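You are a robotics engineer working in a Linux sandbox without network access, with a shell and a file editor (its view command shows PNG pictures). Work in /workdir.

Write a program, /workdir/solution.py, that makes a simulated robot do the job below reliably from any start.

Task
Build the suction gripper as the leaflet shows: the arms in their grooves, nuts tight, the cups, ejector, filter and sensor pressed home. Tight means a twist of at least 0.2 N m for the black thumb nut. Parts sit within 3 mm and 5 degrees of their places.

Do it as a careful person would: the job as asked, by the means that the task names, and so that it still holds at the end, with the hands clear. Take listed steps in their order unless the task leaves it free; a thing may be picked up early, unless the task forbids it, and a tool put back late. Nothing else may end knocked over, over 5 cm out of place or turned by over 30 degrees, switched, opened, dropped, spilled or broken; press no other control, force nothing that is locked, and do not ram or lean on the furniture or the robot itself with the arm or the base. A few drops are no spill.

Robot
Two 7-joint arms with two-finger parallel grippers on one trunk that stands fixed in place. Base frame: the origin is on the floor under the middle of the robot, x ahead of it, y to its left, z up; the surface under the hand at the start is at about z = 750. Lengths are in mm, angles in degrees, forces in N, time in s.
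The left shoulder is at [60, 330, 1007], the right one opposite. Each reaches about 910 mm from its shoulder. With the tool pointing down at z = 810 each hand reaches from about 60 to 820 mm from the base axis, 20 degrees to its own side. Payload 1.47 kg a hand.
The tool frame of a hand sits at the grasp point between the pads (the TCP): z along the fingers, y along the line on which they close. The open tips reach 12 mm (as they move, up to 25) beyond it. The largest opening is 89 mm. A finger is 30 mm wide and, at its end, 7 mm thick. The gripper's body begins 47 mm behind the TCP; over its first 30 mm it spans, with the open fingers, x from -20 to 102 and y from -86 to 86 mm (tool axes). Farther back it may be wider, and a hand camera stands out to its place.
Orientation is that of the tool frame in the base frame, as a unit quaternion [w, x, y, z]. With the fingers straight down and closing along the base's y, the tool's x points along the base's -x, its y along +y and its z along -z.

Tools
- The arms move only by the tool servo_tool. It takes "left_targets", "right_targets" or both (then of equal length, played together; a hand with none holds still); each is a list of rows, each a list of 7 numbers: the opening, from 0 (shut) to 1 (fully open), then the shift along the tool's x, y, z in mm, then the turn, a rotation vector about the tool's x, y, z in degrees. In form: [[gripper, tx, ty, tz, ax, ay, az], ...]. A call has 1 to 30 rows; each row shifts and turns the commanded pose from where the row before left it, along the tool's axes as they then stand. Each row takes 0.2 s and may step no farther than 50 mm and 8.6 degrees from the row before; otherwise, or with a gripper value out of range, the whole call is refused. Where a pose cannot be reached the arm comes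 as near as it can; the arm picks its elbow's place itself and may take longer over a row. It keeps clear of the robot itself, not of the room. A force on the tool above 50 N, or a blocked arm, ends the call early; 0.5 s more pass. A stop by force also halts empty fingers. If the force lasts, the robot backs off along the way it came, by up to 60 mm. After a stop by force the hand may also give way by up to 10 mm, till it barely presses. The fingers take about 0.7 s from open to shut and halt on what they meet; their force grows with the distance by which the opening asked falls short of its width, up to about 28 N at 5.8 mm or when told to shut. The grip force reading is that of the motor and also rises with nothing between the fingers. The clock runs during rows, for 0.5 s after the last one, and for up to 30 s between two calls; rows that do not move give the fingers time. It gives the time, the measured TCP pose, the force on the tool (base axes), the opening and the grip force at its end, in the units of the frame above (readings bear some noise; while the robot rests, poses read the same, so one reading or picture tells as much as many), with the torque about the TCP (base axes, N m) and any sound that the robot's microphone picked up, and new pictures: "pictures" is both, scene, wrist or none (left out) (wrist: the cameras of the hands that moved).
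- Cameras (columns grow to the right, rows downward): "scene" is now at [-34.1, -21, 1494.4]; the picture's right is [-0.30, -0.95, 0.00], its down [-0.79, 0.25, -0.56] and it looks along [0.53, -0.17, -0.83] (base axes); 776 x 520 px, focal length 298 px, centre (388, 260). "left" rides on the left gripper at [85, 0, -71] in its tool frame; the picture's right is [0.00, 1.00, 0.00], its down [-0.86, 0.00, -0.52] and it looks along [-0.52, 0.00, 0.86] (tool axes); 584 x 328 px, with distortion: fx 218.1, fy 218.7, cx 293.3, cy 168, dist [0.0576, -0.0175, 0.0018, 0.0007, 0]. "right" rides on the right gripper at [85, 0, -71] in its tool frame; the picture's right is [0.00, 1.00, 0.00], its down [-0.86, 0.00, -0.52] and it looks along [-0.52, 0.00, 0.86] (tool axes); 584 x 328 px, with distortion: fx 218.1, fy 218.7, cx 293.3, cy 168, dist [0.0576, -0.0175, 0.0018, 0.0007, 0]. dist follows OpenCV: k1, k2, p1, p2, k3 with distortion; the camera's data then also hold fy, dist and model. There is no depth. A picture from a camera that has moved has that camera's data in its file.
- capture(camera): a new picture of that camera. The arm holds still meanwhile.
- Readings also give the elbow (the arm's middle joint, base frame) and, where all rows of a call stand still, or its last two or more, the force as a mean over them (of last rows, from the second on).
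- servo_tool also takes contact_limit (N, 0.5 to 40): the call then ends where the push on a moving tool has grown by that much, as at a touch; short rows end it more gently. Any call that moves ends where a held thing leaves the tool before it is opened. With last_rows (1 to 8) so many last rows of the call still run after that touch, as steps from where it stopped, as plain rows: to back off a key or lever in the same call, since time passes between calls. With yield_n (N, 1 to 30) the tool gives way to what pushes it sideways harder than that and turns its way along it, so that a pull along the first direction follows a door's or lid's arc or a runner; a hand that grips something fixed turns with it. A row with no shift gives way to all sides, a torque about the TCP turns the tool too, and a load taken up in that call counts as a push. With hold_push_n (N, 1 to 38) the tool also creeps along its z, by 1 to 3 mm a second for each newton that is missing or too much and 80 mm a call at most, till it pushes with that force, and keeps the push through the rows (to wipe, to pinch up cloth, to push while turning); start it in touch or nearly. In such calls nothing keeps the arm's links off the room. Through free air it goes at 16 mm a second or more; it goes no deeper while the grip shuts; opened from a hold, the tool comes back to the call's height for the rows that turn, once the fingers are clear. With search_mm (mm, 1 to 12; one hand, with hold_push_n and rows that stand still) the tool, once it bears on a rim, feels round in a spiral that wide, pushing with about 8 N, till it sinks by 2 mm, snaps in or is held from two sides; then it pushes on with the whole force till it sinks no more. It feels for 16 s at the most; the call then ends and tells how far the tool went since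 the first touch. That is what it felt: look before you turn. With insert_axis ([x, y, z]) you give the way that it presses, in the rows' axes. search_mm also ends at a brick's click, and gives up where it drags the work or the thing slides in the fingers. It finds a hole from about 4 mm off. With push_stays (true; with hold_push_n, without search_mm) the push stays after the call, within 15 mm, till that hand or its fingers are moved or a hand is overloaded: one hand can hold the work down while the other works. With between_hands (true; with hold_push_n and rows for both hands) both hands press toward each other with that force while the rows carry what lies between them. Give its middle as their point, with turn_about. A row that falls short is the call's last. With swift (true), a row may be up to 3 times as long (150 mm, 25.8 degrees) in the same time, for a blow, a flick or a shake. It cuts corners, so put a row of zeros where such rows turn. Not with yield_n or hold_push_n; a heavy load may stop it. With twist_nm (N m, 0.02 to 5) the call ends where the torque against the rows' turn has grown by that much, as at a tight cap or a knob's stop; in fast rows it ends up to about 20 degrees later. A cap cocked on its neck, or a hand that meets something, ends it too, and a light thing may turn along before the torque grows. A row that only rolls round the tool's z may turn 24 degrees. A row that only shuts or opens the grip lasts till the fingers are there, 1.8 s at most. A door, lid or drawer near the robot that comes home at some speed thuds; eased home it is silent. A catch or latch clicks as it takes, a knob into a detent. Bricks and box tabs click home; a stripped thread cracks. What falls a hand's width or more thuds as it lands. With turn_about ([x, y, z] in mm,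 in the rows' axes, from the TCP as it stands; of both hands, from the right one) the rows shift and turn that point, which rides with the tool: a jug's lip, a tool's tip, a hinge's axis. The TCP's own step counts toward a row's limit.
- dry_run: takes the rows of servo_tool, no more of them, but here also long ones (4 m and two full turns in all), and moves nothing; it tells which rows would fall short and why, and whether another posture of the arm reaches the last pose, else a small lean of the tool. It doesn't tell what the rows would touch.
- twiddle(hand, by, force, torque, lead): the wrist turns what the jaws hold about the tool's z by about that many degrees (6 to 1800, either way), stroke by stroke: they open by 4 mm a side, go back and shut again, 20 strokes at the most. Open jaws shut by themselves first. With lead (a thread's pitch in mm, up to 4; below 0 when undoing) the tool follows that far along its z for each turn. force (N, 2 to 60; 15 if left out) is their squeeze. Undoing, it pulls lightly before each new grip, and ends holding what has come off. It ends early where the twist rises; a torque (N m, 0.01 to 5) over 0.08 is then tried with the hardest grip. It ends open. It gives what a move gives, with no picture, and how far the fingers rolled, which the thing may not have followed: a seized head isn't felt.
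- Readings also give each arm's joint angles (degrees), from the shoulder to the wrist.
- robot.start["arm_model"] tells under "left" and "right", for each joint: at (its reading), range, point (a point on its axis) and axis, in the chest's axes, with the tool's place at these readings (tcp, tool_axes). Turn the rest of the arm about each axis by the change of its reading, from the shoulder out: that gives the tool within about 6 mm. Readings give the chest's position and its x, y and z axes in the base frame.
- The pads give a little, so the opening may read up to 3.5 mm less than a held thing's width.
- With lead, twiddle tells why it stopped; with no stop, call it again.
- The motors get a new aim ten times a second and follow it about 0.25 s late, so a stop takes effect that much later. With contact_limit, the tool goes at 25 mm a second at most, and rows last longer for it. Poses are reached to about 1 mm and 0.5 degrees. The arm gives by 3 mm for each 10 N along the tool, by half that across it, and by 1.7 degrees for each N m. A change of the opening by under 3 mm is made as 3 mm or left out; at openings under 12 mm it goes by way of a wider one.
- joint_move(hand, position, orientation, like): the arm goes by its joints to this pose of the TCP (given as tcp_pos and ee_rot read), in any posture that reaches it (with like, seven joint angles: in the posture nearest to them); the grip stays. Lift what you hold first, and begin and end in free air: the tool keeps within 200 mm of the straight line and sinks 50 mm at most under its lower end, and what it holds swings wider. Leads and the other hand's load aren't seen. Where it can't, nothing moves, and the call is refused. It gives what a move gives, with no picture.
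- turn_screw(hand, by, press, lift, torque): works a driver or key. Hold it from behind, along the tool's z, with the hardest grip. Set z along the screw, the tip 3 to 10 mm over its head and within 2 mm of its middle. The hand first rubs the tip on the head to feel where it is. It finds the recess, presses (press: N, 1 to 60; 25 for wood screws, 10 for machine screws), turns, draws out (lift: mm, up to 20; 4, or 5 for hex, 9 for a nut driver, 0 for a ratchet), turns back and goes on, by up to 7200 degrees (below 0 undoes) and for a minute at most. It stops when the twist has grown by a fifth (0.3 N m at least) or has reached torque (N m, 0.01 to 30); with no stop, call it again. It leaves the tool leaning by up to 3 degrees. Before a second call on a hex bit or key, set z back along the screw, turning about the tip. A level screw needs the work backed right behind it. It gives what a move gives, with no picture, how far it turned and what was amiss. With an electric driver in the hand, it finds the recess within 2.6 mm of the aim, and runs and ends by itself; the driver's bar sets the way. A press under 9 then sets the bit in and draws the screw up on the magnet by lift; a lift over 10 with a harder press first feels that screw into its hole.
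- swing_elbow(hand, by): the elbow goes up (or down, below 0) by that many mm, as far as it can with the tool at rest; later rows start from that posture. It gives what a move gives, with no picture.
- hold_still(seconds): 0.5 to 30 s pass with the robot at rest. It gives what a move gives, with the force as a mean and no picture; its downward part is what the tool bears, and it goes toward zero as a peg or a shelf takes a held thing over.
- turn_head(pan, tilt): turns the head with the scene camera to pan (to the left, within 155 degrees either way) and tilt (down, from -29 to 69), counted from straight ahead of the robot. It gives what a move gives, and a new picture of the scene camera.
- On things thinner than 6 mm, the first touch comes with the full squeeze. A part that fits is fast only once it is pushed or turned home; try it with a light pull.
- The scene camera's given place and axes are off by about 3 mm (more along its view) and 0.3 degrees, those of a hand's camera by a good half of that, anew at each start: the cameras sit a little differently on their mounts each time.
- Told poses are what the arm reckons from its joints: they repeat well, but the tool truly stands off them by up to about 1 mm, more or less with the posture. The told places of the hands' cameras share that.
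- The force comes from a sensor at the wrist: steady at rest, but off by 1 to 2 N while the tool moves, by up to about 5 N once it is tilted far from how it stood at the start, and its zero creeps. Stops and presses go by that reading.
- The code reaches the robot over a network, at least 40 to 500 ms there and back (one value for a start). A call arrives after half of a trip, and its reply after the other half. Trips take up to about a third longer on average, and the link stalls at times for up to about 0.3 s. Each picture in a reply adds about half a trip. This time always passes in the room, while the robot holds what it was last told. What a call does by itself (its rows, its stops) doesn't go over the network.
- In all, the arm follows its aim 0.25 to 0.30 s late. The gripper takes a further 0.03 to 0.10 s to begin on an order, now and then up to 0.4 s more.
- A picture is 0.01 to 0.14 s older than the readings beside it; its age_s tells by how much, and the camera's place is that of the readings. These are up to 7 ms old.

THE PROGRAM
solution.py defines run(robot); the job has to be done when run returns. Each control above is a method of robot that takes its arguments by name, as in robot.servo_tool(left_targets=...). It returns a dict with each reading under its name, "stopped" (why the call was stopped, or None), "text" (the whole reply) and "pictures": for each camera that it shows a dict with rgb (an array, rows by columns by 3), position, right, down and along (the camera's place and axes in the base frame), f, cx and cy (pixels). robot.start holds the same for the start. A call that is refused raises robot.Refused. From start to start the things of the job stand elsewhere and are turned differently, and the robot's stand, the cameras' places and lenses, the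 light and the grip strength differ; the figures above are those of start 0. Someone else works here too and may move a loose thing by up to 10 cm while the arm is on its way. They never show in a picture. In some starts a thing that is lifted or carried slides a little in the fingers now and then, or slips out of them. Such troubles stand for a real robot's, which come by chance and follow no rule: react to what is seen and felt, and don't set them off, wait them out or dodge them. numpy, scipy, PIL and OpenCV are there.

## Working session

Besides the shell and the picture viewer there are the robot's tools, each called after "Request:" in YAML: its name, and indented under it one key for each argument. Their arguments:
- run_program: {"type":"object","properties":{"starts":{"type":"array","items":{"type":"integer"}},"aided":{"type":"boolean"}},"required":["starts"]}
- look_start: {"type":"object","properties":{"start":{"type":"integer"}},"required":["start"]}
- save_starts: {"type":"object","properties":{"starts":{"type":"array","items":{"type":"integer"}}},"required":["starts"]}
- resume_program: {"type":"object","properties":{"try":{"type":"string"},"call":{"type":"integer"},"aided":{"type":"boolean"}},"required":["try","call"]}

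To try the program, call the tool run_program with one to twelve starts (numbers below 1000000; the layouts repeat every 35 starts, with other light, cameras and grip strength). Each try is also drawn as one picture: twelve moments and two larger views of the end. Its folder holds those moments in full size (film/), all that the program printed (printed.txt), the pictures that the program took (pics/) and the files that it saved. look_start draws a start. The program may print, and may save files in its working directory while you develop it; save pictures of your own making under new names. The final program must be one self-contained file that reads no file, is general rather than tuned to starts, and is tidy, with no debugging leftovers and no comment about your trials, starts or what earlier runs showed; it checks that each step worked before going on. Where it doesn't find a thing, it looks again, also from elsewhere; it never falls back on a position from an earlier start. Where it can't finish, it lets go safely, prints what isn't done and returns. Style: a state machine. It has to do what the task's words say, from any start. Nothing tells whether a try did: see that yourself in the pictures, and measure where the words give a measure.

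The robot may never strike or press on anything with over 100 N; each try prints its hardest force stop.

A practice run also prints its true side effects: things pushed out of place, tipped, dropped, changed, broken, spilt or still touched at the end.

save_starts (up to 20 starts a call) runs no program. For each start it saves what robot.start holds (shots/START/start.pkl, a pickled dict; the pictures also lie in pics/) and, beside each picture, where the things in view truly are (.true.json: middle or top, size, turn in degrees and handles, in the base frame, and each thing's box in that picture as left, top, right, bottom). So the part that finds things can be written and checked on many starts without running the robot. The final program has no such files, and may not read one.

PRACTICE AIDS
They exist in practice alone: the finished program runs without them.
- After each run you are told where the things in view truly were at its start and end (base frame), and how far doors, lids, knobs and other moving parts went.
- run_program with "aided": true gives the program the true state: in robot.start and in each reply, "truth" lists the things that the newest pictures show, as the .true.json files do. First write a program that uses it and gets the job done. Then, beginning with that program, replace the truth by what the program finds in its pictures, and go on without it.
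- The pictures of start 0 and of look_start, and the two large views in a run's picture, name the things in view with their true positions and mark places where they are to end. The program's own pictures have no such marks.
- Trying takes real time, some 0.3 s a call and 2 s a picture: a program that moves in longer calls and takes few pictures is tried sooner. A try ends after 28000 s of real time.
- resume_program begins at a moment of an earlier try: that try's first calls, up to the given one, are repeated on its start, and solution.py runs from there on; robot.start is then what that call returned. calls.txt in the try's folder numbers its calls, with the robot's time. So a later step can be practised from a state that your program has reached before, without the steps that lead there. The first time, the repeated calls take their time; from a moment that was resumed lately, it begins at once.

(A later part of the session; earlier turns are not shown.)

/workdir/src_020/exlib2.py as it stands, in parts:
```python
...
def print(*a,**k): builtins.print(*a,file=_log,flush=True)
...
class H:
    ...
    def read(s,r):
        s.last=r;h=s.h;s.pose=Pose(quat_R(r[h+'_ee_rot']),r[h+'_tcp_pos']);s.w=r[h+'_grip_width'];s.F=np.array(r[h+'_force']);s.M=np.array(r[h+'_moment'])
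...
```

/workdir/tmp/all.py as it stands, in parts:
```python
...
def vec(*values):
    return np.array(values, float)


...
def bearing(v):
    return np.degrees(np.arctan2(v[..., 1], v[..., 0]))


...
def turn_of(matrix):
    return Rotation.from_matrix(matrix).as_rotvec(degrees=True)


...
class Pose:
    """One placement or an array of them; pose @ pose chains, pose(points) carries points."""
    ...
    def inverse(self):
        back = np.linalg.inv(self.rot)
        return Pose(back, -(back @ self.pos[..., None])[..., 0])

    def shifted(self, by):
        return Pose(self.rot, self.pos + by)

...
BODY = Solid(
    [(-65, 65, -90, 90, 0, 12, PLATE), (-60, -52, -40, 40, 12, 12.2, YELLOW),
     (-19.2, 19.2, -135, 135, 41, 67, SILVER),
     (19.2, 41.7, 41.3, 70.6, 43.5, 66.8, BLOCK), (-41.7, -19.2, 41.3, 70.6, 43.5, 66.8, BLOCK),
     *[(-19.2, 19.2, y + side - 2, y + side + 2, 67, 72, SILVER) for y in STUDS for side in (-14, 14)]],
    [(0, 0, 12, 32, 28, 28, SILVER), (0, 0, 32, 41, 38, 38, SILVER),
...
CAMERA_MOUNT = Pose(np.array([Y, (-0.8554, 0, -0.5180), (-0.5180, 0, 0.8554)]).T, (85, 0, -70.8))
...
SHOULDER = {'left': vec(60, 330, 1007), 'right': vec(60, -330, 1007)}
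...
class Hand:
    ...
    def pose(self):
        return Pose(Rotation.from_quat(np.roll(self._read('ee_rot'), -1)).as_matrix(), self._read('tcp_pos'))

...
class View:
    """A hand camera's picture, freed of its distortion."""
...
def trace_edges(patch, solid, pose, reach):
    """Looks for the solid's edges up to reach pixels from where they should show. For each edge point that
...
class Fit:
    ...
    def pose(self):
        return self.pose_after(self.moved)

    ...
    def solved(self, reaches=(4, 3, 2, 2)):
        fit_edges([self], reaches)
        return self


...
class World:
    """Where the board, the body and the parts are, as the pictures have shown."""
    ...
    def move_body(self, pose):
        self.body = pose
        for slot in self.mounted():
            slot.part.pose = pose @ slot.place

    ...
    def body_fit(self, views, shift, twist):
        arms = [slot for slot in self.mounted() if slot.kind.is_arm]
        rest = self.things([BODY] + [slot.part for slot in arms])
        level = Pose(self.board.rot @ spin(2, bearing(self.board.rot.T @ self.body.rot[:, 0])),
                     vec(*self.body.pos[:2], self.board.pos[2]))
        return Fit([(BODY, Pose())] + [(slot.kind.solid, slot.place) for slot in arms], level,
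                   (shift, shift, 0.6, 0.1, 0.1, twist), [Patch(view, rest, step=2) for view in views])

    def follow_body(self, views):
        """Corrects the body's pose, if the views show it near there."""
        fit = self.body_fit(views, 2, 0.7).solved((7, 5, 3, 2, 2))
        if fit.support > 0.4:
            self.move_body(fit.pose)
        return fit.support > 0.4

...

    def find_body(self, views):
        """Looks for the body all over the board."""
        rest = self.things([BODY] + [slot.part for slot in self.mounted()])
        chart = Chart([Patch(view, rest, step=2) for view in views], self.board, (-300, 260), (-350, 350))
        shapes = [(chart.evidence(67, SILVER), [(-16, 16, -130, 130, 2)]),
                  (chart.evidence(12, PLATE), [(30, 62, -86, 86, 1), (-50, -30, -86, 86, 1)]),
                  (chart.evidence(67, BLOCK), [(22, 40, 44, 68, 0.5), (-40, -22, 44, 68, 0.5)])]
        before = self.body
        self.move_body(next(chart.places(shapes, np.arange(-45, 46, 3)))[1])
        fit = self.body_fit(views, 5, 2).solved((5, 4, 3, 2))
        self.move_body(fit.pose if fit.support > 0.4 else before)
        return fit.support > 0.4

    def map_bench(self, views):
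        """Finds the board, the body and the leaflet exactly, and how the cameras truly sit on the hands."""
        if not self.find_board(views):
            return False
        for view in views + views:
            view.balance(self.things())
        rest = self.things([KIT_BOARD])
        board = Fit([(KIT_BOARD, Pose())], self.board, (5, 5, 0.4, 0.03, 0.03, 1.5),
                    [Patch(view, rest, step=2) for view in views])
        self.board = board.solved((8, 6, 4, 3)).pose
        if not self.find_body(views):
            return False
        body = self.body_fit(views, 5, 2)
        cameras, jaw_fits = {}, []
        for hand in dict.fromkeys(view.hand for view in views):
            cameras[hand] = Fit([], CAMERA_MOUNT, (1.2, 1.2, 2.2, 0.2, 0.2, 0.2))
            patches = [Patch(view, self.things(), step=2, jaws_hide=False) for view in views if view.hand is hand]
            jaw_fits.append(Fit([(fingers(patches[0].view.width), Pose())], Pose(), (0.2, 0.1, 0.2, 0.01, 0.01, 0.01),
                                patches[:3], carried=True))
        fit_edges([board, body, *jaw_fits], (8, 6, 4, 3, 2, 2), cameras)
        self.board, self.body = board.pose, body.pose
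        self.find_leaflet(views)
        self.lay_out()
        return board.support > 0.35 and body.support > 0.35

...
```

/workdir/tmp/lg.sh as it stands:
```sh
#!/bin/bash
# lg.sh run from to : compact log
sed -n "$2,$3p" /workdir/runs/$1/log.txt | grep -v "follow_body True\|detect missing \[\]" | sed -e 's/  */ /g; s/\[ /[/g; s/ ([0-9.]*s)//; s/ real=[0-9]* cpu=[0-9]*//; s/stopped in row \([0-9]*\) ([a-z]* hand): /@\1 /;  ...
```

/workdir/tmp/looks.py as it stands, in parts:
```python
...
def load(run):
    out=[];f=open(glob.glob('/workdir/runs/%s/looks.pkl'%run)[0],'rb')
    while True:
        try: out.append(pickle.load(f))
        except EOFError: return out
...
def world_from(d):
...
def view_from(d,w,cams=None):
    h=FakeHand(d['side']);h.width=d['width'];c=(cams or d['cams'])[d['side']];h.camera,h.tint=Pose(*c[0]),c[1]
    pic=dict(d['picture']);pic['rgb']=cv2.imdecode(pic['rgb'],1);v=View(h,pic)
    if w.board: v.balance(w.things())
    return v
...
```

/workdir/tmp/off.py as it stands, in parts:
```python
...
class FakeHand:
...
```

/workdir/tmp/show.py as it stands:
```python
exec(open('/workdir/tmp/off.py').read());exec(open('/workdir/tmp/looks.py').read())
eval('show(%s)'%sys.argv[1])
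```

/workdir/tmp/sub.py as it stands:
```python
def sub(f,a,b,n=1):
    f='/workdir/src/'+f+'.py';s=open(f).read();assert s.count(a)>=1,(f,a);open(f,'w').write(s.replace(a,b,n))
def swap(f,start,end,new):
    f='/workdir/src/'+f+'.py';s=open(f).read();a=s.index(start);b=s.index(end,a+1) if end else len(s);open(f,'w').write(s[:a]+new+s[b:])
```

```bash
cd /workdir; tmp/lg.sh 020_start701 88 135 200; echo; tmp/lg.sh 020_start720 1315 1345 200; echo; tmp/lg.sh 020_start724 968 995 200
```

```text
CHOOSE t=159 call=70
 pick long arm [717.8 237.1 781.2] -> left arm stages 1: left c9.7 lean 0 alpha 0 roll -0 open 42 at [717.8 237.1 793.2]
APPROACH t=159 call=70
 #71 joint r T4.9 p [300. -560. 1080.2] F [0.8 -0.2 -0.6] w 88.7 
 #72 joint l T3.3 p [717.4 237.7 848.1] F [0.2 -0.3 0. ] w 88.7 
 #73 l n1 d[0. 0. 0.] T2.0 p [717.3 237.4 848.1] F [0.4 -0.2 0.2] w 42.3 
 #74 look 25
 refresh long arm True est [717.2 236.5 781.2] tilt 1.9 yaw 3.4 | true err [0.2 -0.5 1.2] tilt 0 yaw -87.0
 pick long arm [717.2 236.5 781.2] -> left arm stages 1: left c8.2 lean 2 alpha 0 roll -2 open 42 at [717.3 236.1 793.2]
GRASP t=169 call=74
 #75 l n1 d[-0.4 -2.6 -0.1] T2.0 p [717.2 234.7 848. ] F [0.2 -0.2 0. ] w 42.3 
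 #76 l n10 d[-0.1 1.5 -45. ] T2.6 p [717.3 235.9 803.4] F [0.2 -0.2 0.2] w 42.3 
 #77 l n7 d[-0. 0.3 -10. ] T2.1 p [717.1 236.1 793.6] F [0.2 -0.3 0.3] w 42.0 
 #78 l n1 d[0. 0. 0.] T1.1 p [716.9 236. 793.6] F [1.1 -0.6 0.2] w 20.1 
 #79 l n6 d[0. -0.5 15. ] T1.8 p [716.9 235.4 808.5] F [0.2 0.1 -1.4] w 20.1 
 #80 l n8 d[0.1 -1.3 40. ] T2.3 p [717.4 234.3 848.7] F [0.4 -0.1 -1.4] w 20.1 
CARRY t=181 call=80
 #81 look 26
 trace long arm q1.7 est [718.2 235.1 836.3] tilt 2.1 yaw -176.6 | true err [1.2 -0.9 0.3] tilt 0 yaw -87.0
 place left arm tilt 0 left c1.5 lean 0 alpha 0 roll 0 open 42 at [643.1 -7.5 861. ]
 #82 joint l T1.8 p [642.7 -8.8 914.9] F [0.3 0. -1.3] w 20.1 
MOUNT t=183 call=82
 #83 look 27
 follow_body False [644.2 -119.3 758.5] yaw 0.32
PRINT the body is not where it was. 
RECOVER t=183 call=83
 #84 l n5 d[0. -0. 15.] T1.9 p [642.7 -7.7 929.7] F [0.2 -0.1 -1.6] w 20.1 
 #85 l n8 d[0. -0.1 40. ] T2.3 p [643.2 -7.5 969.9] F [0.3 -0.2 -1.4] w 20.1 
LAY_DOWN t=187 call=85
 #86 joint l T2.3 p [319.3 -90. 846.3] F [0.4 -0.2 -1.4] w 20.1 
LET_GO t=189 call=86
 #87 l n30 d[-0. 0. -44.4] T6.7 p [319.5 -90.5 800.7] F [0.3 -0.1 -1.3] w 20.1 
 #88 l n30 d[-0. 0. -44.4] T3.2 p [320. -89.9 785.8] F [0.1 -0.2 -1.4] w 20.1 @13 TOUCH
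 #89 l n1 d[0. 0. 0.] T1.0 p [320. -90. 786.1] F [0.2 -0.3 0.1] w 42.3 
 #90 l n6 d[0. -0. 15.] T1.9 p [319.9 -89.6 800.6] F [0.1 -0.2 0.1] w 42.3 
 #91 l n8 d[0. -0.1 40. ] T2.3 p [319.5 -89.9 841.2] F [0.2 -0.1 0.2] w 42.3 
SEARCH t=204 call=91
 #92 joint l T2.0 p [399.9 220.2 1100.4] F [0. -0.2 0.1] w 42.3 
 #93 joint l T2.1 p [299.6 560.4 1080.2] F [0.2 -0.1 0.4] w 42.3 
 #94 joint r T3.5 p [295.3 -59.8 933. ] F [0.3 -0.4 -0.5] w 88.7 
 #95 look 28
 #96 joint r T5.9 p [329.3 -122. 934.8] F [0.3 -0.2 -0.2] w 88.7 
 #97 look 29
CHOOSE t=218 call=97

 #783 r n9 d[-0. 0. -45.] T2.5 p [426.2 -263.6 792.3] F [0.4 -0.1 1.4] w 47.2 
 #784 r n7 d[-0. 0. -10.] T2.2 p [425.8 -263.4 782.7] F [0.5 -0.1 1.4] w 47.2 
 #785 r n1 d[0. 0. 0.] T1.4 p [425.8 -263.4 782.7] F [0.5 -0.2 1.5] w 24.2 
 #786 r n5 d[0. 0. 15.] T1.8 p [425.8 -263.4 797.9] F [0.6 -0.1 1. ] w 24.2 
 #787 r n8 d[0. 0. 40.] T2.4 p [426.1 -263.6 838. ] F [0.1 0. 0.9] w 24.2 
CARRY t=1866 call=787
 #788 look 203
 trace sensor q3.0 est [449.6 -280.4 817.5] tilt 90.7 yaw 144.8 | true err [-0.4 0.6 0.5] tilt 90 yaw 52.0
 place sensor tilt 0 right c8.9 lean 30 alpha 30 roll -0 open 46 at [696.1 -197.1 872.7]
 #789 joint r T2.4 p [367.4 -275. 968. ] F [0.4 0. 0.9] w 24.2 
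 #792 joint r T2.3 p [515.1 -130.1 935.1] F [1.2 -0.1 0.8] w 24.2 
PRINT joint_move was refused: it found no way there; nothing moved. 
RECOVER t=1870 call=793
 #794 r n6 d[-5.5 -6.9 12.2] T2.3 p [509.5 -137.2 947.3] F [0.9 0. 0.5] w 24.2 
 #795 r n8 d[-14.6 -18.3 32.4] T2.4 p [495.2 -155.7 979.6] F [0.8 -0.2 0.9] w 24.2 
CARRY t=1875 call=795
 #796 look 204
 trace sensor q3.4 est [518.7 -151.9 954. ] tilt 68.2 yaw 157.1 | true err [-1.3 0.1 1. ] tilt 66 yaw -80.0
 place sensor tilt 0 right c10.4 lean 31 alpha 31 roll -1 open 46 at [685.2 -196.6 872.3]
 #799 joint r T2.9 p [595. -102.6 1008.8] F [1.6 0.6 0.8] w 24.2 
 #800 joint r T1.5 p [659.6 -83.8 1016.4] F [1.6 0. 0.9] w 24.2 
 #801 joint r T2.2 p [684.9 -196. 944.1] F [1.3 0.3 -0.1] w 23.8 
 #802 joint r T1.0 p [685.6 -196.9 910.1] F [0.4 0.2 0. ] w 23.8 
MOUNT t=1882 call=802
 #803 look 205
 trace sensor q4.5 est [690.5 -176.5 879.8] tilt 1.1 yaw 159.5 | true err [-0.5 -0.5 0.8] tilt 1 yaw -98.0
 #804 r n3 d[-0.6 0.4 -15. ] T2.0 p [685.1 -196.5 894.3] F [0.7 0.5 -0.1] w 23.8 
 line_up off 1.90
 #805 look 206

 #541 r n9 d[0. 0. -45.] T2.3 p [319.2 -189.3 788.8] F [0. 0.9 -0.5] w 39.7 
 #542 r n7 d[-0. -0. -10.] T2.0 p [319.8 -189.4 778.3] F [0.2 0.6 -0.5] w 39.7 
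 #543 r n1 d[0. 0. 0.] T1.2 p [319.7 -189.4 778.2] F [0.1 1. -0.8] w 17.6 
 #544 r n5 d[-0. -0. 15.] T1.5 p [319.4 -189.4 793.7] F [0.1 1.2 -0.7] w 17.6 
 #545 r n8 d[0. 0. 40.] T2.2 p [319. -189.9 833.3] F [-0.2 0.9 -0.8] w 17.6 
CARRY t=1253 call=545
 #546 look 125
 trace ejector q4.0 est [319.1 -170.6 814.8] tilt 90.4 yaw -90.2 | true err [0.1 -0.6 0.8] tilt 90 yaw 0.0
 place ejector tilt 0 right c7.9 lean 30 alpha 30 roll 0 open 40 at [646.7 -64.8 868.1]
 #547 joint r T1.6 p [319. -189.4 963.3] F [0. 0.8 -0.9] w 17.6 
 #550 joint r T1.7 p [492.8 -162.3 944.8] F [0.2 1.3 -0.6] w 17.6 
PRINT joint_move was refused: it found no way there; nothing moved. 
RECOVER t=1256 call=551
 #552 r n5 d[-10. -2.5 10.9] T1.6 p [482.6 -164.9 955.9] F [0.2 0.8 -0.6] w 17.6 
 #553 r n8 d[-26.7 -6.6 29. ] T2.2 p [455.7 -170.8 984.6] F [-0.2 1. -0.1] w 17.6 
CARRY t=1260 call=553
 #554 look 126
 trace ejector q4.2 est [471.2 -158.9 965.9] tilt 69.9 yaw -96.1 | true err [-0.8 -0.9 0.9] tilt 70 yaw 137.0
 place ejector tilt 0 right c13.8 lean 30 alpha 30 roll -0 open 40 at [647.1 -64.7 868.4]
 #557 joint r T1.9 p [571.6 -155. 999.1] F [0.1 1.5 -0.3] w 17.6 
 #558 joint r T1.4 p [648.1 -141.1 1002.4] F [0.1 1.3 0. ] w 17.6 
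 #560 joint r T1.4 p [677.3 -114.7 984.1] F [-0.3 1.2 0. ] w 17.6 
 #561 joint r T1.5 p [647.3 -64.4 940.6] F [-0.2 1. -0.8] w 17.6 
 #562 joint r T0.8 p [647.3 -64.2 905.8] F [-0.5 1.6 -0.4] w 17.6 
MOUNT t=1267 call=562
 #563 look 127
 trace ejector q6.8 est [665.9 -64.8 886.3] tilt 0.8 yaw 18.0 | true err [-1.1 -0.8 0.3] tilt 1 yaw 157.0
```

```bash
cd /workdir; sed -n 1,88p runs/020_start701/log.txt | grep -n "follow_body\|PRINT\|pick \|place \|^[A-Z]" | sed -e 's/  */ /g' | cut -c1-170; sed -n 135,175p runs/020_start701/log.txt | grep "follow_body" | head -5; python tmp/show.py "'020_start701',[27],zoom=1,size=0,cols=2,plain=True"
```

```text
1:SURVEY t=0 real=0 cpu=0 call=0
25:SURVEY t=40 real=68 cpu=4 call=23
48:CHOOSE t=72 real=238 cpu=37 call=44
49: pick ejector [ 578. -311.4 767.1] -> ejector stages 3: right c58.6 lean 20 alpha 75 roll 13 open 25 at [ 584.3 -310.1 790.6] (6.1s)
50:APPROACH t=72 real=260 cpu=50 call=44
56: pick ejector [ 578. -311.4 766.9] -> ejector stages 3: right c12.4 lean 13 alpha 90 roll -0 open 68 at [ 583.1 -313.3 787.7] (0.2s)
57:APPROACH t=111 real=299 cpu=51 call=48
63: pick ejector [ 578. -311.4 766.9] -> ejector stages 3: right c10.1 lean 13 alpha 90 roll -0 open 68 at [ 583.1 -313.3 787.7] (0.2s)
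64:GRASP t=116 real=309 cpu=52 call=52
71:CARRY t=128 real=325 cpu=52 call=58
74:LAY_DOWN t=128 real=327 cpu=52 call=59
76:LET_GO t=131 real=331 cpu=52 call=60
82:SEARCH t=145 real=352 cpu=52 call=65
88: follow_body True [ 644.2 -119.3 758.5] yaw 0.32 (0.0s)
      follow_body True [ 639.7 -120.3  758. ] yaw 0.04 (0.0s)
      follow_body True [ 639.7 -120.1  757.7] yaw 0.04 (0.0s)
      follow_body True [ 639.9 -120.1  757.8] yaw -0.00 (0.0s)
```

View /workdir/tmp/o.png

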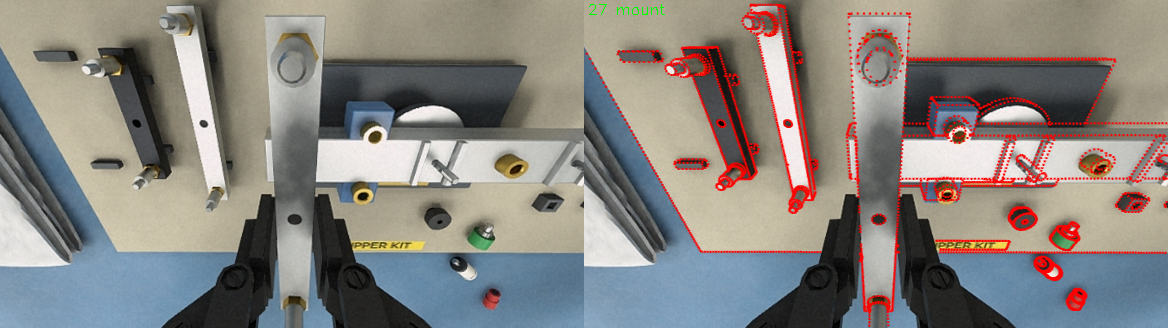

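```bash
cd /workdir; tmp/lg.sh 020_start701 1 88 190; sed -n 175,330p src/d_vision.py
```

```text
SURVEY t=0 call=0
 #1 joint r T4.0 p [299.9 -560.5 1079.8] F [0.5 0.2 0. ] w 88.7 
 #2 joint l T5.8 p [483. 166.8 989.7] F [0.1 -0.5 -0.2] w 88.7 
 #3 look 0
 #4 joint l T2.1 p [336.2 25.2 937.4] F [0.1 -0.6 0. ] w 88.7 
 #5 look 1
 #6 joint l T2.3 p [529.2 232.3 969.6] F [0. -0.6 -0.1] w 88.7 
 #7 joint l T1.0 p [529.5 232.6 935.1] F [0.2 -0.6 0. ] w 88.7 
 #8 look 2
 #9 joint l T2.7 p [696.8 160.3 956.2] F [0.2 -0.3 0.2] w 88.7 
 #10 look 3
 #11 joint l T2.5 p [668.6 -61.9 963.9] F [0. -0.4 0.1] w 88.7 
 #12 look 4
 #13 joint l T3.5 p [300.2 559.7 1079.9] F [0. 0. 0.2] w 88.7 
 #14 joint r T2.8 p [482.3 -166.2 989.8] F [0.3 0. 0. ] w 88.7 
 #15 look 5
 #16 joint r T5.8 p [387.7 -310.1 953.2] F [0.5 -0.8 -0.6] w 88.7 
 #17 look 6
 #18 joint r T2.6 p [524.8 -494.2 930.7] F [0.3 -0.1 0. ] w 88.7 
 #19 look 7
 #20 joint r T2.4 p [697.2 -404.5 956.1] F [0.2 -0.2 -0.1] w 88.7 
 #21 look 8
 #22 joint r T2.6 p [666.8 -173.9 964.1] F [0. -0.1 -0.5] w 88.7 
 #23 look 9
SURVEY t=40 call=23
 #24 joint r T4.9 p [445.8 -123.7 1006.7] F [0.5 0.3 -0.3] w 88.7 
 #25 look 10
 #26 joint r T6.1 p [391.1 -319.9 967. ] F [0.1 -0.1 0.1] w 88.7 
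 #27 look 11
 #28 joint r T3.5 p [565.3 -464.2 948.7] F [0.1 0. -0.3] w 88.7 
 #29 look 12
 #30 joint r T1.8 p [700.1 -388.7 940.7] F [0.7 -0.2 -0.1] w 88.7 
 #31 look 13
 #32 joint r T2.5 p [679.6 -168.5 959.5] F [0.2 0. -0.5] w 88.7 
 #33 look 14
 #34 joint r T2.4 p [299.5 -561.6 1079.4] F [0.4 -0.2 -0.3] w 88.7 
 #35 joint l T2.7 p [464.1 135.3 1011.2] F [0.2 -0.8 0. ] w 88.7 
 #36 look 15
 #37 joint l T1.8 p [352.3 26.3 956.5] F [0.3 -0.6 0.1] w 88.7 
 #38 look 16
 #39 joint l T2.2 p [560.9 139.5 939.2] F [0.2 -0.8 0. ] w 88.7 
 #40 look 17
 #41 joint l T2.9 p [748.3 137.4 973.9] F [0.1 -0.6 0.3] w 88.7 
 #42 look 18
 #43 joint l T1.5 p [651.3 -31.3 960.7] F [-0.4 -0.9 0.1] w 88.7 
 #44 look 19
CHOOSE t=72 call=44
 pick ejector [578. -311.4 767.1] -> ejector stages 3: right c58.6 lean 20 alpha 75 roll 13 open 25 at [584.3 -310.1 790.6]
APPROACH t=72 call=44
 #45 joint l T32.6 p [299.6 560. 1080. ] F [0.1 0. 0.2] w 88.7 
 #46 joint r T4.2 p [596.2 -314.4 843.9] F [0.5 -0.1 -0.4] w 88.7 
 #47 r n1 d[0. 0. 0.] T1.4 p [596.2 -314.4 843.8] F [0.3 -0.2 -0.3] w 24.8 
 #48 look 20
 refresh ejector True est [578. -311.4 766.9] tilt 90.0 yaw 68.9 | true err [0. -0.4 -0.1] tilt 90 yaw 65.0
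 pick ejector [578. -311.4 766.9] -> ejector stages 3: right c12.4 lean 13 alpha 90 roll -0 open 68 at [583.1 -313.3 787.7]
APPROACH t=111 call=48
 #49 joint r T3.5 p [582.5 -313.5 877.5] F [0.5 -0.1 -0.7] w 24.8 
 #50 joint r T0.9 p [583.4 -313.4 843.4] F [-0.1 -0.5 -0.3] w 24.8 
 #51 r n1 d[0. 0. 0.] T1.3 p [583.3 -313.3 843.4] F [0.1 -0.1 -0.2] w 68.0 
 #52 look 21
 refresh ejector True est [578. -311.4 766.9] tilt 90.0 yaw 68.9 | true err [0. -0.4 -0.1] tilt 90 yaw 65.0
 pick ejector [578. -311.4 766.9] -> ejector stages 3: right c10.1 lean 13 alpha 90 roll -0 open 68 at [583.1 -313.3 787.7]
GRASP t=116 call=52
 #53 r n1 d[-0. 0. -0.] T1.5 p [583.3 -313.3 843.4] F [0.2 -0.3 -0.4] w 68.0 
 #54 r n9 d[-0. 0. -45.] T2.5 p [583.7 -313.4 797.1] F [0.1 -0.3 -0.5] w 68.0 
 #55 r n7 d[-0. 0. -10.] T2.0 p [583.1 -313.6 787.7] F [0. 0. -0.3] w 68.0 
 #56 r n1 d[0. 0. 0.] T1.9 p [583.2 -313.6 787.6] F [0.2 -0.1 -0.6] w 46.1 
 #57 r n5 d[0. -0. 15.] T1.6 p [583.4 -313.2 802.7] F [0.2 -0.4 -0.4] w 46.1 
 #58 r n8 d[0. -0. 40.] T2.3 p [583.9 -313.9 842.5] F [0.2 -0.5 -0.2] w 46.1 
CARRY t=128 call=58
 #59 look 22
 trace ejector q4.0 est [578.9 -312. 823.1] tilt 90.6 yaw 68.2 | true err [0.9 -1. 1.1] tilt 91 yaw 58.0
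LAY_DOWN t=128 call=59
 #60 joint r T2.6 p [330.4 -356.4 838.4] F [1. -0.3 -0.5] w 46.1 
LET_GO t=131 call=60
 #61 r n30 d[0. 0. -44.9] T6.6 p [331. -357.2 792.6] F [0. -0.2 -0.5] w 46.1 
 #62 r n29 d[0. 0. -43.5] T2.9 p [331. -357.8 779.5] F [0.6 -0.3 0.1] w 46.1 @11 TOUCH
 #63 r n1 d[0. 0. 0.] T1.0 p [331. -357.8 779.5] F [0.8 -0.2 -0.5] w 68.0 
 #64 r n5 d[0.1 0. 15. ] T1.7 p [331.1 -357.5 794.5] F [0.2 0. -0.7] w 68.0 
 #65 r n9 d[0.2 0. 40. ] T2.4 p [331.5 -357.5 834. ] F [0.1 0.1 -0.2] w 68.0 
SEARCH t=145 call=65
 #66 joint r T5.7 p [345.5 -311.2 930.9] F [0.4 -0.3 -0.4] w 68.0 
 #67 r n1 d[0. 0. 0.] T1.0 p [345.5 -311.1 931. ] F [0.6 -0.3 -0.6] w 88.7 
 #68 look 23
 #69 joint r T6.7 p [335.9 -408.6 930.4] F [0.5 0. -0.5] w 88.7 
 #70 look 24
        """How well the known things in and next to each pixel, or else anything unknown, account for its colour."""
        best = self.likeness.max(0) - 3
        reach = np.ones((5, 5) if self.step == 1 else (3, 3), np.uint8)
        for material in np.unique(self.material):
            near = cv2.dilate((self.material == material).view(np.uint8), reach) > 0
            np.maximum(best, self.likeness[material], out=best, where=near)
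        return best

    def evidence(self, material, shades=()):
        """How much better this material, also in deep shades, accounts for each pixel than the known things do."""
        bright, *hues = self.features
        shaded = [likeness(material, (bright + shade, *hues), self.clipped.any(-1)) - 1 for shade in shades]
        return np.maximum(np.max([self.likeness[material], *shaded], 0) - self.expected, -3)


class Witness:
    """Tells how well a solid at given poses accounts for what a view shows round some place."""

    def __init__(self, view, things, solid, around, budget, shades):
        pixels, _ = view.project(around)
        outline = cv2.convexHull(np.clip(pixels, -view.size, 2 * view.size).astype(np.float32))
        step = int(np.clip(np.sqrt(cv2.contourArea(outline) / budget) + 0.5, 1, 6))
        patch = Patch(view, things, around, step)
        inside = np.zeros(patch.depth.shape, np.uint8)
        cv2.fillConvexPoly(inside, np.round((outline - patch.low) / step).astype(np.int32), 1)
        inside = inside > 0
        self.solid, self.eye, self.area = solid, patch.eye, step * step
        self.rays, self.nearest = patch.rays[inside], patch.nearest[inside] + 12
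        evidence = {material: patch.evidence(material, shades)[inside] for material in set(solid.material)}
        self.evidence = np.repeat([evidence[material] for material in solid.material], 3, 0)
        number = np.where(inside, np.cumsum(inside).reshape(inside.shape) - 1, -1)
        pairs = np.c_[np.r_[number[1:].ravel(), number[:, 1:].ravel()],
                      np.r_[number[:-1].ravel(), number[:, :-1].ravel()]]
        self.one, self.other = pairs[pairs.min(1) >= 0].T
        shade = np.log(view.smooth[patch.window][inside] + 2 * DARK)
        contrast = norm(shade[self.one] - shade[self.other])
        self.edges = (EDGE_WORTH / step * (contrast / (contrast + 0.06 * step ** 0.5) - 0.55)).astype(np.float32)

    def judge(self, poses):
        """The evidence of colours and edges summed over the pixels that the solid would show in, and the
        number of pixels that it would cover."""
        depth, faces = self.solid.cast(poses, self.eye, self.rays)
        covered, seen = np.isfinite(depth), depth < self.nearest
        colours = (self.evidence[faces, np.arange(len(self.rays))] * seen).sum(-1)
        faces = (faces + 1) * seen
        edges = (faces[..., self.one] != faces[..., self.other]) @ self.edges
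        return (colours + edges) * self.area, covered.sum(-1) * self.area


def trace_edges(patch, solid, pose, reach):
    """Looks for the solid's edges up to reach pixels from where they should show. For each edge point that
    should show it gives the point, how its pixel moves across the edge with it, the offset found and a weight."""
    view, camera = patch.view, patch.view.camera
    points, tangents = solid.edges(pose.inverse()(camera.pos))
    points, tangents = pose(points), tangents @ pose.rot.T
    pixels, depths = view.project(points)
    keep = view.frames(pixels, 4) & (depths > 20)
    points, tangents, pixels, depths = points[keep], tangents[keep], pixels[keep], depths[keep]
    normals = unit(view.project(points + 0.1 * tangents)[0] - pixels)[:, ::-1] * (1, -1)
    probes = pixels + vec(0, 0.7, -0.7)[:, None, None] * normals
    own, faces = solid.cast(pose, camera.pos, view.rays(probes.reshape(-1, 2)))
    own, material = own.reshape(3, -1), solid.material[faces.reshape(3, -1) // 3]
    material = np.where(np.isfinite(own), material, patch.look_up(patch.material, probes))
    own = np.minimum(own, 1e4)
    hidden = patch.look_up(patch.nearest, pixels + vec(0, 1.5, -1.5)[:, None, None] * normals).min(0) < depths - 5
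    keep = ~hidden & (own[0] > depths - 2.3) & ((material[1] != material[2]) | (abs(own[1] - own[2]) > 4))
    if not keep.any():
        return np.zeros((0, 3)), np.zeros((0, 3)), np.zeros(0), np.zeros(0)
    points, pixels, depths, normals, sides = points[keep], pixels[keep], depths[keep], normals[keep], material[1:, keep]

    steps = np.arange(-reach - 0.5, reach + 0.6, 0.5)
    profile = view.sample(view.smooth, pixels[:, None] + steps[:, None] * normals[:, None], cv2.INTER_CUBIC) * view.gain
    change, steps = profile[:, 2:] - profile[:, :-2], steps[1:-1]
    contrast = usual_rgb(sides[0]) - usual_rgb(sides[1])
    foreseen = (norm(contrast) > 70) & ~np.isin(sides, VARIED).any(0)
    strength = np.where(foreseen[:, None], dot(change, unit(contrast)[:, None]), norm(change))
    peak = np.clip((strength * np.exp(-0.5 * (steps / reach) ** 2)).argmax(1), 1, len(steps) - 2)
    before, top, after = (strength[np.arange(len(peak)), peak + k] for k in (-1, 0, 1))
    offsets = steps[peak] + 0.5 * np.clip(0.5 * (before - after) / np.minimum(before - 2 * top + after, -1e-6), -1, 1)
    weights = np.minimum(top / 30, 1) * ((top >= np.maximum(before, after) - 1) & (top > 7))
    slope = np.c_[view.focal * normals, -dot(pixels - view.centre, normals)] / depths[:, None]
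    return points, slope @ camera.rot.T, offsets, weights


class Fit:
    """A rigid group of (solid, place) whose pose is to be fitted to the edges in some patches. spread is the doubt
    about it for each of six moves: shifts and turns in frame, by default along its axes. A carried group rides
    with the tool."""

    def __init__(self, members, pose, spread, patches=(), frame=None, moves=np.eye(6), carried=False):
        self.members, self.patches, self.moves, self.carried = members, patches, moves, carried
        self.frame = pose if frame is None else frame
        self.local = self.frame.inverse() @ pose
        self.spread, self.moved = np.array(spread, float), np.zeros(6)
        self.support = 0.0      # the share of its edges that show

    def pose_after(self, moved):
        rows = moved @ self.moves
        return self.frame @ Pose(turn(rows[..., 3:]), rows[..., :3]) @ self.local

    @property
    def pose(self):
        return self.pose_after(self.moved)

    def lever(self, points, slopes, base):
        frame = base @ self.frame
        arms, slopes = frame.inverse()(points) - (self.moved @ self.moves)[:3], slopes @ frame.rot
        return np.c_[slopes, np.radians(np.cross(arms, slopes))] @ self.moves.T

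    def solved(self, reaches=(4, 3, 2, 2)):
        fit_edges([self], reaches)
        return self


def fit_edges(fits, reaches, cameras=None):
    """Moves the fits, and those of the hands' cameras if given, till the edges meet those in the pictures."""
    cameras = cameras or {}
    every = [*fits, *cameras.values()]
    columns = {fit: np.s_[6 * i:6 * i + 6] for i, fit in enumerate(every)}
    stiffness = np.concatenate([fit.spread for fit in every]) ** -2
    for reach in reaches:
        normal, pull = np.diag(stiffness), -stiffness * np.concatenate([fit.moved for fit in every])
        for fit in fits:
            found = [np.zeros(0, bool)]
            for patch, (solid, place) in itertools.product(fit.patches, fit.members):
                view = patch.view
                base = view.tool if fit.carried else Pose()
                points, slopes, offsets, weights = trace_edges(patch, solid, base @ fit.pose @ place, reach)
                found.append((weights > 0) & (abs(offsets) < 1))
                lever = np.zeros((len(points), len(pull)))
                lever[:, columns[fit]] = fit.lever(points, slopes, base)
                if view.hand in cameras:
                    lever[:, columns[cameras[view.hand]]] = -cameras[view.hand].lever(points, slopes, view.tool)
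                weights = 2 * weights / (1 + (offsets / (0.2 * reach)) ** 2) / (1 + len(points) / 400)
                normal += lever.T @ (lever * weights[:, None])
                pull += lever.T @ (weights * offsets)
            found = np.concatenate(found)
            fit.support = found.sum() / max(len(found), 20)
        step = np.linalg.solve(normal, pull)
        for fit in every:
            fit.moved += step[columns[fit]]
        for hand, fit in cameras.items():
            hand.camera = fit.pose
```

```bash
cd /workdir; cat > tmp/t39.py <<'E'
exec(open('tmp/off.py').read());exec(open('tmp/looks.py').read())
L=load('020_start701')
def views_of(ds,w):
    H={s:FakeHand(s) for s in SHOULDER};out=[]
    for d in ds:
        h=H[d['side']];h.width=d['width'];pic=dict(d['picture']);pic['rgb']=cv2.imdecode(pic['rgb'],1);out.append(View(h,pic))
    return out
_fe=fit_edges
def fit_edges(fits,reaches,cameras=None):
    _fe(fits,reaches,cameras);print('   fit',reaches,[(round(float(f.support),2),f.pose.pos,round(float(bearing(f.pose.rot[:,0])),1)) for f in fits[:2]])
for ds in L[:10],L[10:20]:
    w=World();V=views_of(ds,w);print(w.map_bench(V))
w=world_from(L[23]);print(w.body.pos);V=[view_from(d,w) for d in L[23:25]];f=w.body_fit(V,2,.7)
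print([len(trace_edges(p,BODY,w.body,4)[0]) for p in f.patches]);w.follow_body(V)
w=world_from(L[27]);V=[view_from(L[27],w)];f=w.body_fit(V,2,.7);print([len(trace_edges(p,BODY,w.body,4)[0]) for p in f.patches]);w.follow_body(V)
b=w.body
for s in vec((4,0,0),(-4,0,0),(0,4,0),(0,-4,0)): w.body=b.shifted(s);w.follow_body(V)
E
python tmp/t39.py
```

```text
   fit (8, 6, 4, 3) [(0.51, array([ 640.26, -119.47,  756.73]), 0.2)]
   fit (5, 4, 3, 2) [(0.38, array([ 640.58, -120.9 ,  756.95]), 0.4)]
False
   fit (8, 6, 4, 3) [(0.49, array([ 639.57, -119.67,  757.01]), 0.3)]
   fit (5, 4, 3, 2) [(0.42, array([ 639.65, -120.86,  757.31]), 0.4)]
   fit (8, 6, 4, 3, 2, 2) [(0.83, array([ 640.45, -120.3 ,  758.19]), 0.0), (0.73, array([ 640.53, -120.31,  758.16]), -0.0)]
   fit (4, 3, 2, 2) [(0.4, array([ 825.53, -169.14,  750.11]), -3.0)]
True
[ 640.53 -120.31  758.16]
[30, 0]
   fit (7, 5, 3, 2, 2) [(1.0, array([ 644.18, -119.3 ,  758.55]), 0.3)]
[657]
   fit (7, 5, 3, 2, 2) [(0.29, array([ 642.97, -118.62,  759.55]), 0.3)]
   fit (7, 5, 3, 2, 2) [(0.29, array([ 644.45, -120.27,  757.29]), 0.3)]
   fit (7, 5, 3, 2, 2) [(0.72, array([ 640.05, -119.87,  757.67]), 0.1)]
   fit (7, 5, 3, 2, 2) [(0.27, array([ 643.33, -114.78,  759.53]), -0.2)]
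   fit (7, 5, 3, 2, 2) [(0.25, array([ 643.31, -121.08,  759.98]), -0.1)]
```

```bash
cd /workdir; cat > tmp/t40.py <<'E'
exec(open('tmp/off.py').read());exec(open('tmp/looks.py').read())
def views_of(ds):
    H={s:FakeHand(s) for s in SHOULDER};out=[]
    for d in ds:
        h=H[d['side']];h.width=d['width'];pic=dict(d['picture']);pic['rgb']=cv2.imdecode(pic['rgb'],1);out.append(View(h,pic))
    return out
_fe=fit_edges;S=[]
def fit_edges(fits,reaches,cameras=None):
    _fe(fits,reaches,cameras);S.extend(round(float(f.support),2) for f in fits[:2])
runs=sorted(glob.glob('runs/020_start*')+glob.glob('runs/018_start*')+glob.glob('runs/017_start*'))[int(sys.argv[1])::2]
for run in runs:
    L=load(run[5:]);w=World();S.clear();ok=w.map_bench(views_of([d for d in L[:10] if d['state']=='survey']))
    rel=w.leaflet and w.board.inverse()@w.leaflet
    out='%s %s %s leaflet %s %s'%(run[5:],ok,list(S),rel and rel.pos,rel and round(float(bearing(rel.rot[:,1]))-90,1))
    ns=[]
    for d in [d for d in L if d['state'] in('mount','verify','fasten')][::9]:
        w=world_from(d);f=w.body_fit([view_from(d,w)],2,.7).solved((7,5,3,2,2))
        n=sum(len(trace_edges(f.patches[0],s,f.pose@p,2)[0]) for s,p in f.members);ns.append((n,round(float(f.support),2)))
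    print(out,'least n',min(ns),'least support',min(ns,key=lambda p:p[1]),flush=True)
E
(python tmp/t40.py 0 > tmp/a0.txt 2>&1 &) ; OMP_NUM_THREADS=1 python tmp/t40.py 1 > tmp/a1.txt 2>&1; sleep 15; cat tmp/a0.txt tmp/a1.txt | sort
```

```text
017_start10 True [0.76, 0.58, 0.79, 0.67, 0.4] leaflet [185.24   0.54  -8.  ] 2.9 least n (28, 0.68) least support (1389, 0.56)
017_start12 True [0.66, 0.54, 0.84, 0.74, 0.52] leaflet [197.46 -25.3   -8.  ] 0.4 least n (303, 0.74) least support (644, 0.57)
017_start19 True [0.56, 0.41, 0.82, 0.66, 0.28] leaflet [193.04  72.53  -8.  ] 1.2 least n (525, 0.65) least support (998, 0.54)
017_start2 True [0.7, 0.64, 0.76, 0.74, 0.41] leaflet [165.96 -43.08  -8.  ] -0.7 least n (656, 0.74) least support (816, 0.64)
017_start21 False [0.5, 0.39] leaflet None None least n (571, 0.75) least support (1037, 0.6)
017_start25 True [0.7, 0.61, 0.83, 0.71, 0.47] leaflet [189.14  49.8   -8.  ] -1.8 least n (319, 0.58) least support (1572, 0.57)
017_start28 True [0.62, 0.44, 0.79, 0.67, 0.42] leaflet [189.15  68.18  -8.  ] 1.9 least n (581, 0.66) least support (1301, 0.46)
017_start29 True [0.63, 0.44, 0.79, 0.69, 0.32] leaflet [194.16   2.23  -8.  ] 0.4 least n (184, 0.65) least support (1278, 0.59)
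017_start31 True [0.57, 0.47, 0.75, 0.73, 0.46] leaflet [197.27   0.74  -8.  ] 1.1 least n (660, 0.62) least support (1177, 0.61)
017_start33 True [0.57, 0.47, 0.8, 0.68, 0.4] leaflet [194.64   2.25  -8.  ] 0.7 least n (644, 0.71) least support (1083, 0.64)
017_start67 True [0.5, 0.4, 0.83, 0.7, 0.38] leaflet [197.51 -67.24  -8.  ] -0.6 least n (672, 0.73) least support (672, 0.73)
017_start7 True [0.74, 0.62, 0.78, 0.71, 0.4] leaflet [197.46 -35.08  -8.  ] 0.8 least n (651, 0.68) least support (1027, 0.62)
018_start15 True [0.59, 0.46, 0.79, 0.69, 0.34] leaflet [194.32  -1.43  -8.  ] -0.5 least n (683, 0.77) least support (814, 0.55)
018_start18 True [0.64, 0.61, 0.8, 0.75, 0.46] leaflet [194.26   4.04  -8.  ] -0.2 least n (599, 0.57) least support (599, 0.57)
018_start24 True [0.53, 0.48, 0.76, 0.72, 0.47] leaflet [180.92  25.29  -8.  ] -0.9 least n (537, 0.7) least support (1378, 0.63)
018_start38 True [0.63, 0.56, 0.84, 0.73, 0.3] leaflet [180.95  35.84  -8.  ] -3.6 least n (52, 0.52) least support (52, 0.52)
018_start39 True [0.75, 0.62, 0.82, 0.71, 0.37] leaflet [193.99  -3.23  -8.  ] 0.2 least n (673, 0.68) least support (1015, 0.58)
018_start40 True [0.57, 0.49, 0.78, 0.72, 0.44] leaflet [189.13  55.11  -8.  ] 1.9 least n (430, 0.61) least support (1747, 0.54)
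018_start44 True [0.67, 0.54, 0.82, 0.71, 0.43] leaflet [197.52  20.21  -8.  ] 1.0 least n (732, 0.64) least support (1584, 0.6)
018_start49 True [0.63, 0.58, 0.85, 0.72, 0.49] leaflet [194.43  -3.98  -8.  ] 0.1 least n (344, 0.55) least support (701, 0.49)
018_start51 True [0.7, 0.55, 0.83, 0.72, 0.49] leaflet [201.48 -21.38  -8.  ] 1.0 least n (637, 0.68) least support (1118, 0.6)
018_start70 True [0.55, 0.42, 0.8, 0.73, 0.4] leaflet [185.48   2.11  -8.  ] -2.1 least n (664, 0.72) least support (1211, 0.59)
018_start81 True [0.61, 0.47, 0.75, 0.76, 0.65] leaflet [183.76 -18.93  -8.  ] -0.6 least n (0, 0.0) least support (0, 0.0)
018_start93 True [0.56, 0.45, 0.78, 0.66, 0.5] leaflet [178.48   2.36  -8.  ] -0.7 least n (221, 0.78) least support (1369, 0.55)
020_start701 False [0.51, 0.38] leaflet None None least n (606, 0.64) least support (657, 0.29)
020_start706 True [0.76, 0.56, 0.83, 0.69, 0.47] leaflet [194.12   3.82  -8.  ] -0.1 least n (462, 0.66) least support (922, 0.63)
020_start707 True [0.71, 0.57, 0.77, 0.69, 0.37] leaflet [197.24 -34.54  -8.  ] 0.8 least n (656, 0.7) least support (748, 0.59)
020_start708 True [0.65, 0.57, 0.71, 0.64, 0.33] leaflet [194.32  -0.36  -8.  ] 0.3 least n (576, 0.73) least support (1435, 0.6)
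020_start710 True [0.51, 0.4, 0.82, 0.73, 0.48] leaflet [185.85   1.99  -8.  ] 2.8 least n (25, 0.48) least support (25, 0.48)
020_start713 False [0.34, 0.31] leaflet None None least n (635, 0.6) least support (1084, 0.58)
020_start717 True [0.69, 0.57, 0.81, 0.71, 0.46] leaflet [194.19   4.    -8.  ] -0.1 least n (660, 0.66) least support (823, 0.58)
020_start720 False [0.33, 0.27] leaflet None None least n (593, 0.71) least support (1168, 0.59)
020_start722 True [0.62, 0.51, 0.79, 0.7, 0.34] leaflet [194.19  -2.55  -8.  ] -0.3 least n (690, 0.78) least support (842, 0.55)
020_start724 True [0.69, 0.57, 0.8, 0.72, 0.41] leaflet [181.26  18.51  -8.  ] -1.1 least n (0, 0.0) least support (0, 0.0)
020_start726 True [0.79, 0.65, 0.81, 0.72, 0.38] leaflet [189.7  -10.92  -8.  ] 0.8 least n (445, 0.78) least support (756, 0.57)
020_start727 True [0.57, 0.47, 0.83, 0.71, 0.35] leaflet [181.2  45.   -8. ] 3.9 least n (653, 0.71) least support (1375, 0.59)
```

```bash
cd /workdir; grep -c "^SURVEY" runs/0{17,18,20}_start*/log.txt | grep -v ":1$"; cat > tmp/e.py <<'E'
exec(open('/workdir/tmp/sub.py').read())
sub('e_world',"""    def find_body(self, views):
        \"\"\"Looks for the body all over the board.\"\"\"""","""    def find_body(self, views, least=0.4):
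        \"\"\"Looks for the body all over the board; it is found if at least this share of its edges shows.\"\"\"""")
sub('e_world',"""        self.move_body(fit.pose if fit.support > 0.4 else before)
        return fit.support > 0.4
""","""        self.move_body(fit.pose if fit.support > least else before)
        return fit.support > least
""")
sub('e_world',"""        if not self.find_body(views):
            return False
        body = self.body_fit""","""        if not self.find_body(views, 0.1):
            return False
        body = self.body_fit""")
E
python tmp/e.py; cat > tmp/t41.py <<'E'
exec(open('tmp/off.py').read());exec(open('tmp/looks.py').read())
def views_of(ds,err=None):
    H={s:FakeHand(s) for s in SHOULDER};out=[]
    for d in ds:
        h=H[d['side']];h.width=d['width'];pic=dict(d['picture']);pic['rgb']=cv2.imdecode(pic['rgb'],1);v=View(h,pic)
        out.append(v)
    return H,out
_fe=fit_edges;S=[]
def fit_edges(fits,reaches,cameras=None):
    _fe(fits,reaches,cameras);S.extend(round(float(f.support),2) for f in fits[:2])
for run in sys.argv[1:]:
    L=load(run);w=World();S.clear();H,V=views_of([d for d in L[:10] if d['state']=='survey']);ok=w.map_bench(V)
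    print(run,ok,S,w.body.pos)
    for s in H:
        off=CAMERA_MOUNT.inverse()@H[s].camera;ref=CAMERA_MOUNT.inverse()@Pose(*L[-1]['cams'][s][0]);print('   ',s,off.pos,turn_of(off.rot),'used',ref.pos,turn_of(ref.rot))
E
python tmp/t41.py 020_start713 020_start720 020_start701 017_start21 017_start67 020_start710
```

```text
runs/017_start21/log.txt:2
runs/017_start67/log.txt:2
runs/020_start701/log.txt:2
runs/020_start713/log.txt:2
runs/020_start720/log.txt:7
020_start713 True [0.34, 0.31, 0.8, 0.71, 0.35] [640.57 -69.44 758.24]
    left [-0.1 -2.1 -0.4] [ 0.08  0.15 -0.06] used [-0.02 -2.16 -0.5 ] [ 0.08  0.12 -0.  ]
    right [-2.38  0.49  0.39] [-0.06  0.08 -0.26] used [-2.45  0.58  0.43] [-0.07  0.07 -0.28]
020_start720 True [0.33, 0.27, 0.77, 0.7, 0.32] [ 690.07 -119.92  757.9 ]
    left [ 2.31  1.68 -0.34] [-0.04 -0.04 -0.09] used [ 2.54  1.08 -0.92] [-0.08 -0.11 -0.06]
    right [-0.49 -2.44 -1.13] [ 0.22  0.04 -0.06] used [-0.37 -2.33 -1.24] [ 0.17 -0.02 -0.05]
020_start701 True [0.51, 0.38, 0.81, 0.73, 0.36] [ 640.58 -120.36  758.26]
    left [-1.05 -2.07  1.98] [0.16 0.1  0.05] used [-1.1  -2.08  1.98] [0.12 0.09 0.02]
    right [ 0.    0.66 -1.19] [-0.09  0.15  0.1 ] used [ 0.03  0.56 -0.99] [-0.09  0.13  0.08]
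017_start21 True [0.5, 0.39, 0.78, 0.72, 0.55] [639.73 -70.01 756.96]
    left [-0.69 -0.16  4.22] [ 0.12 -0.01  0.15] used [-0.78  0.09  4.09] [0.14 0.02 0.16]
    right [ 0.89  1.67 -1.2 ] [-0.11  0.08  0.06] used [ 0.94  1.92 -1.34] [-0.07  0.08  0.08]
017_start67 True [0.5, 0.4, 0.83, 0.7, 0.38] [ 639.83 -118.9   757.64]
    left [1.29 0.18 4.56] [-0.09 -0.02 -0.01] used [1.2  0.3  4.34] [-0.07  0.04 -0.03]
    right [ 0.91 -0.81  0.38] [0.2  0.01 0.29] used [ 0.71 -0.76  0.61] [0.15 0.08 0.26]
020_start710 True [0.51, 0.4, 0.82, 0.73, 0.48] [639.94 -70.33 758.09]
    left [ 1.6   0.24 -0.62] [ 0.23 -0.12 -0.02] used [ 1.6   0.24 -0.62] [ 0.23 -0.12 -0.02]
    right [-0.67 -1.46  1.29] [ 0.36  0.09 -0.18] used [-0.67 -1.46  1.29] [ 0.36  0.09 -0.18]
```

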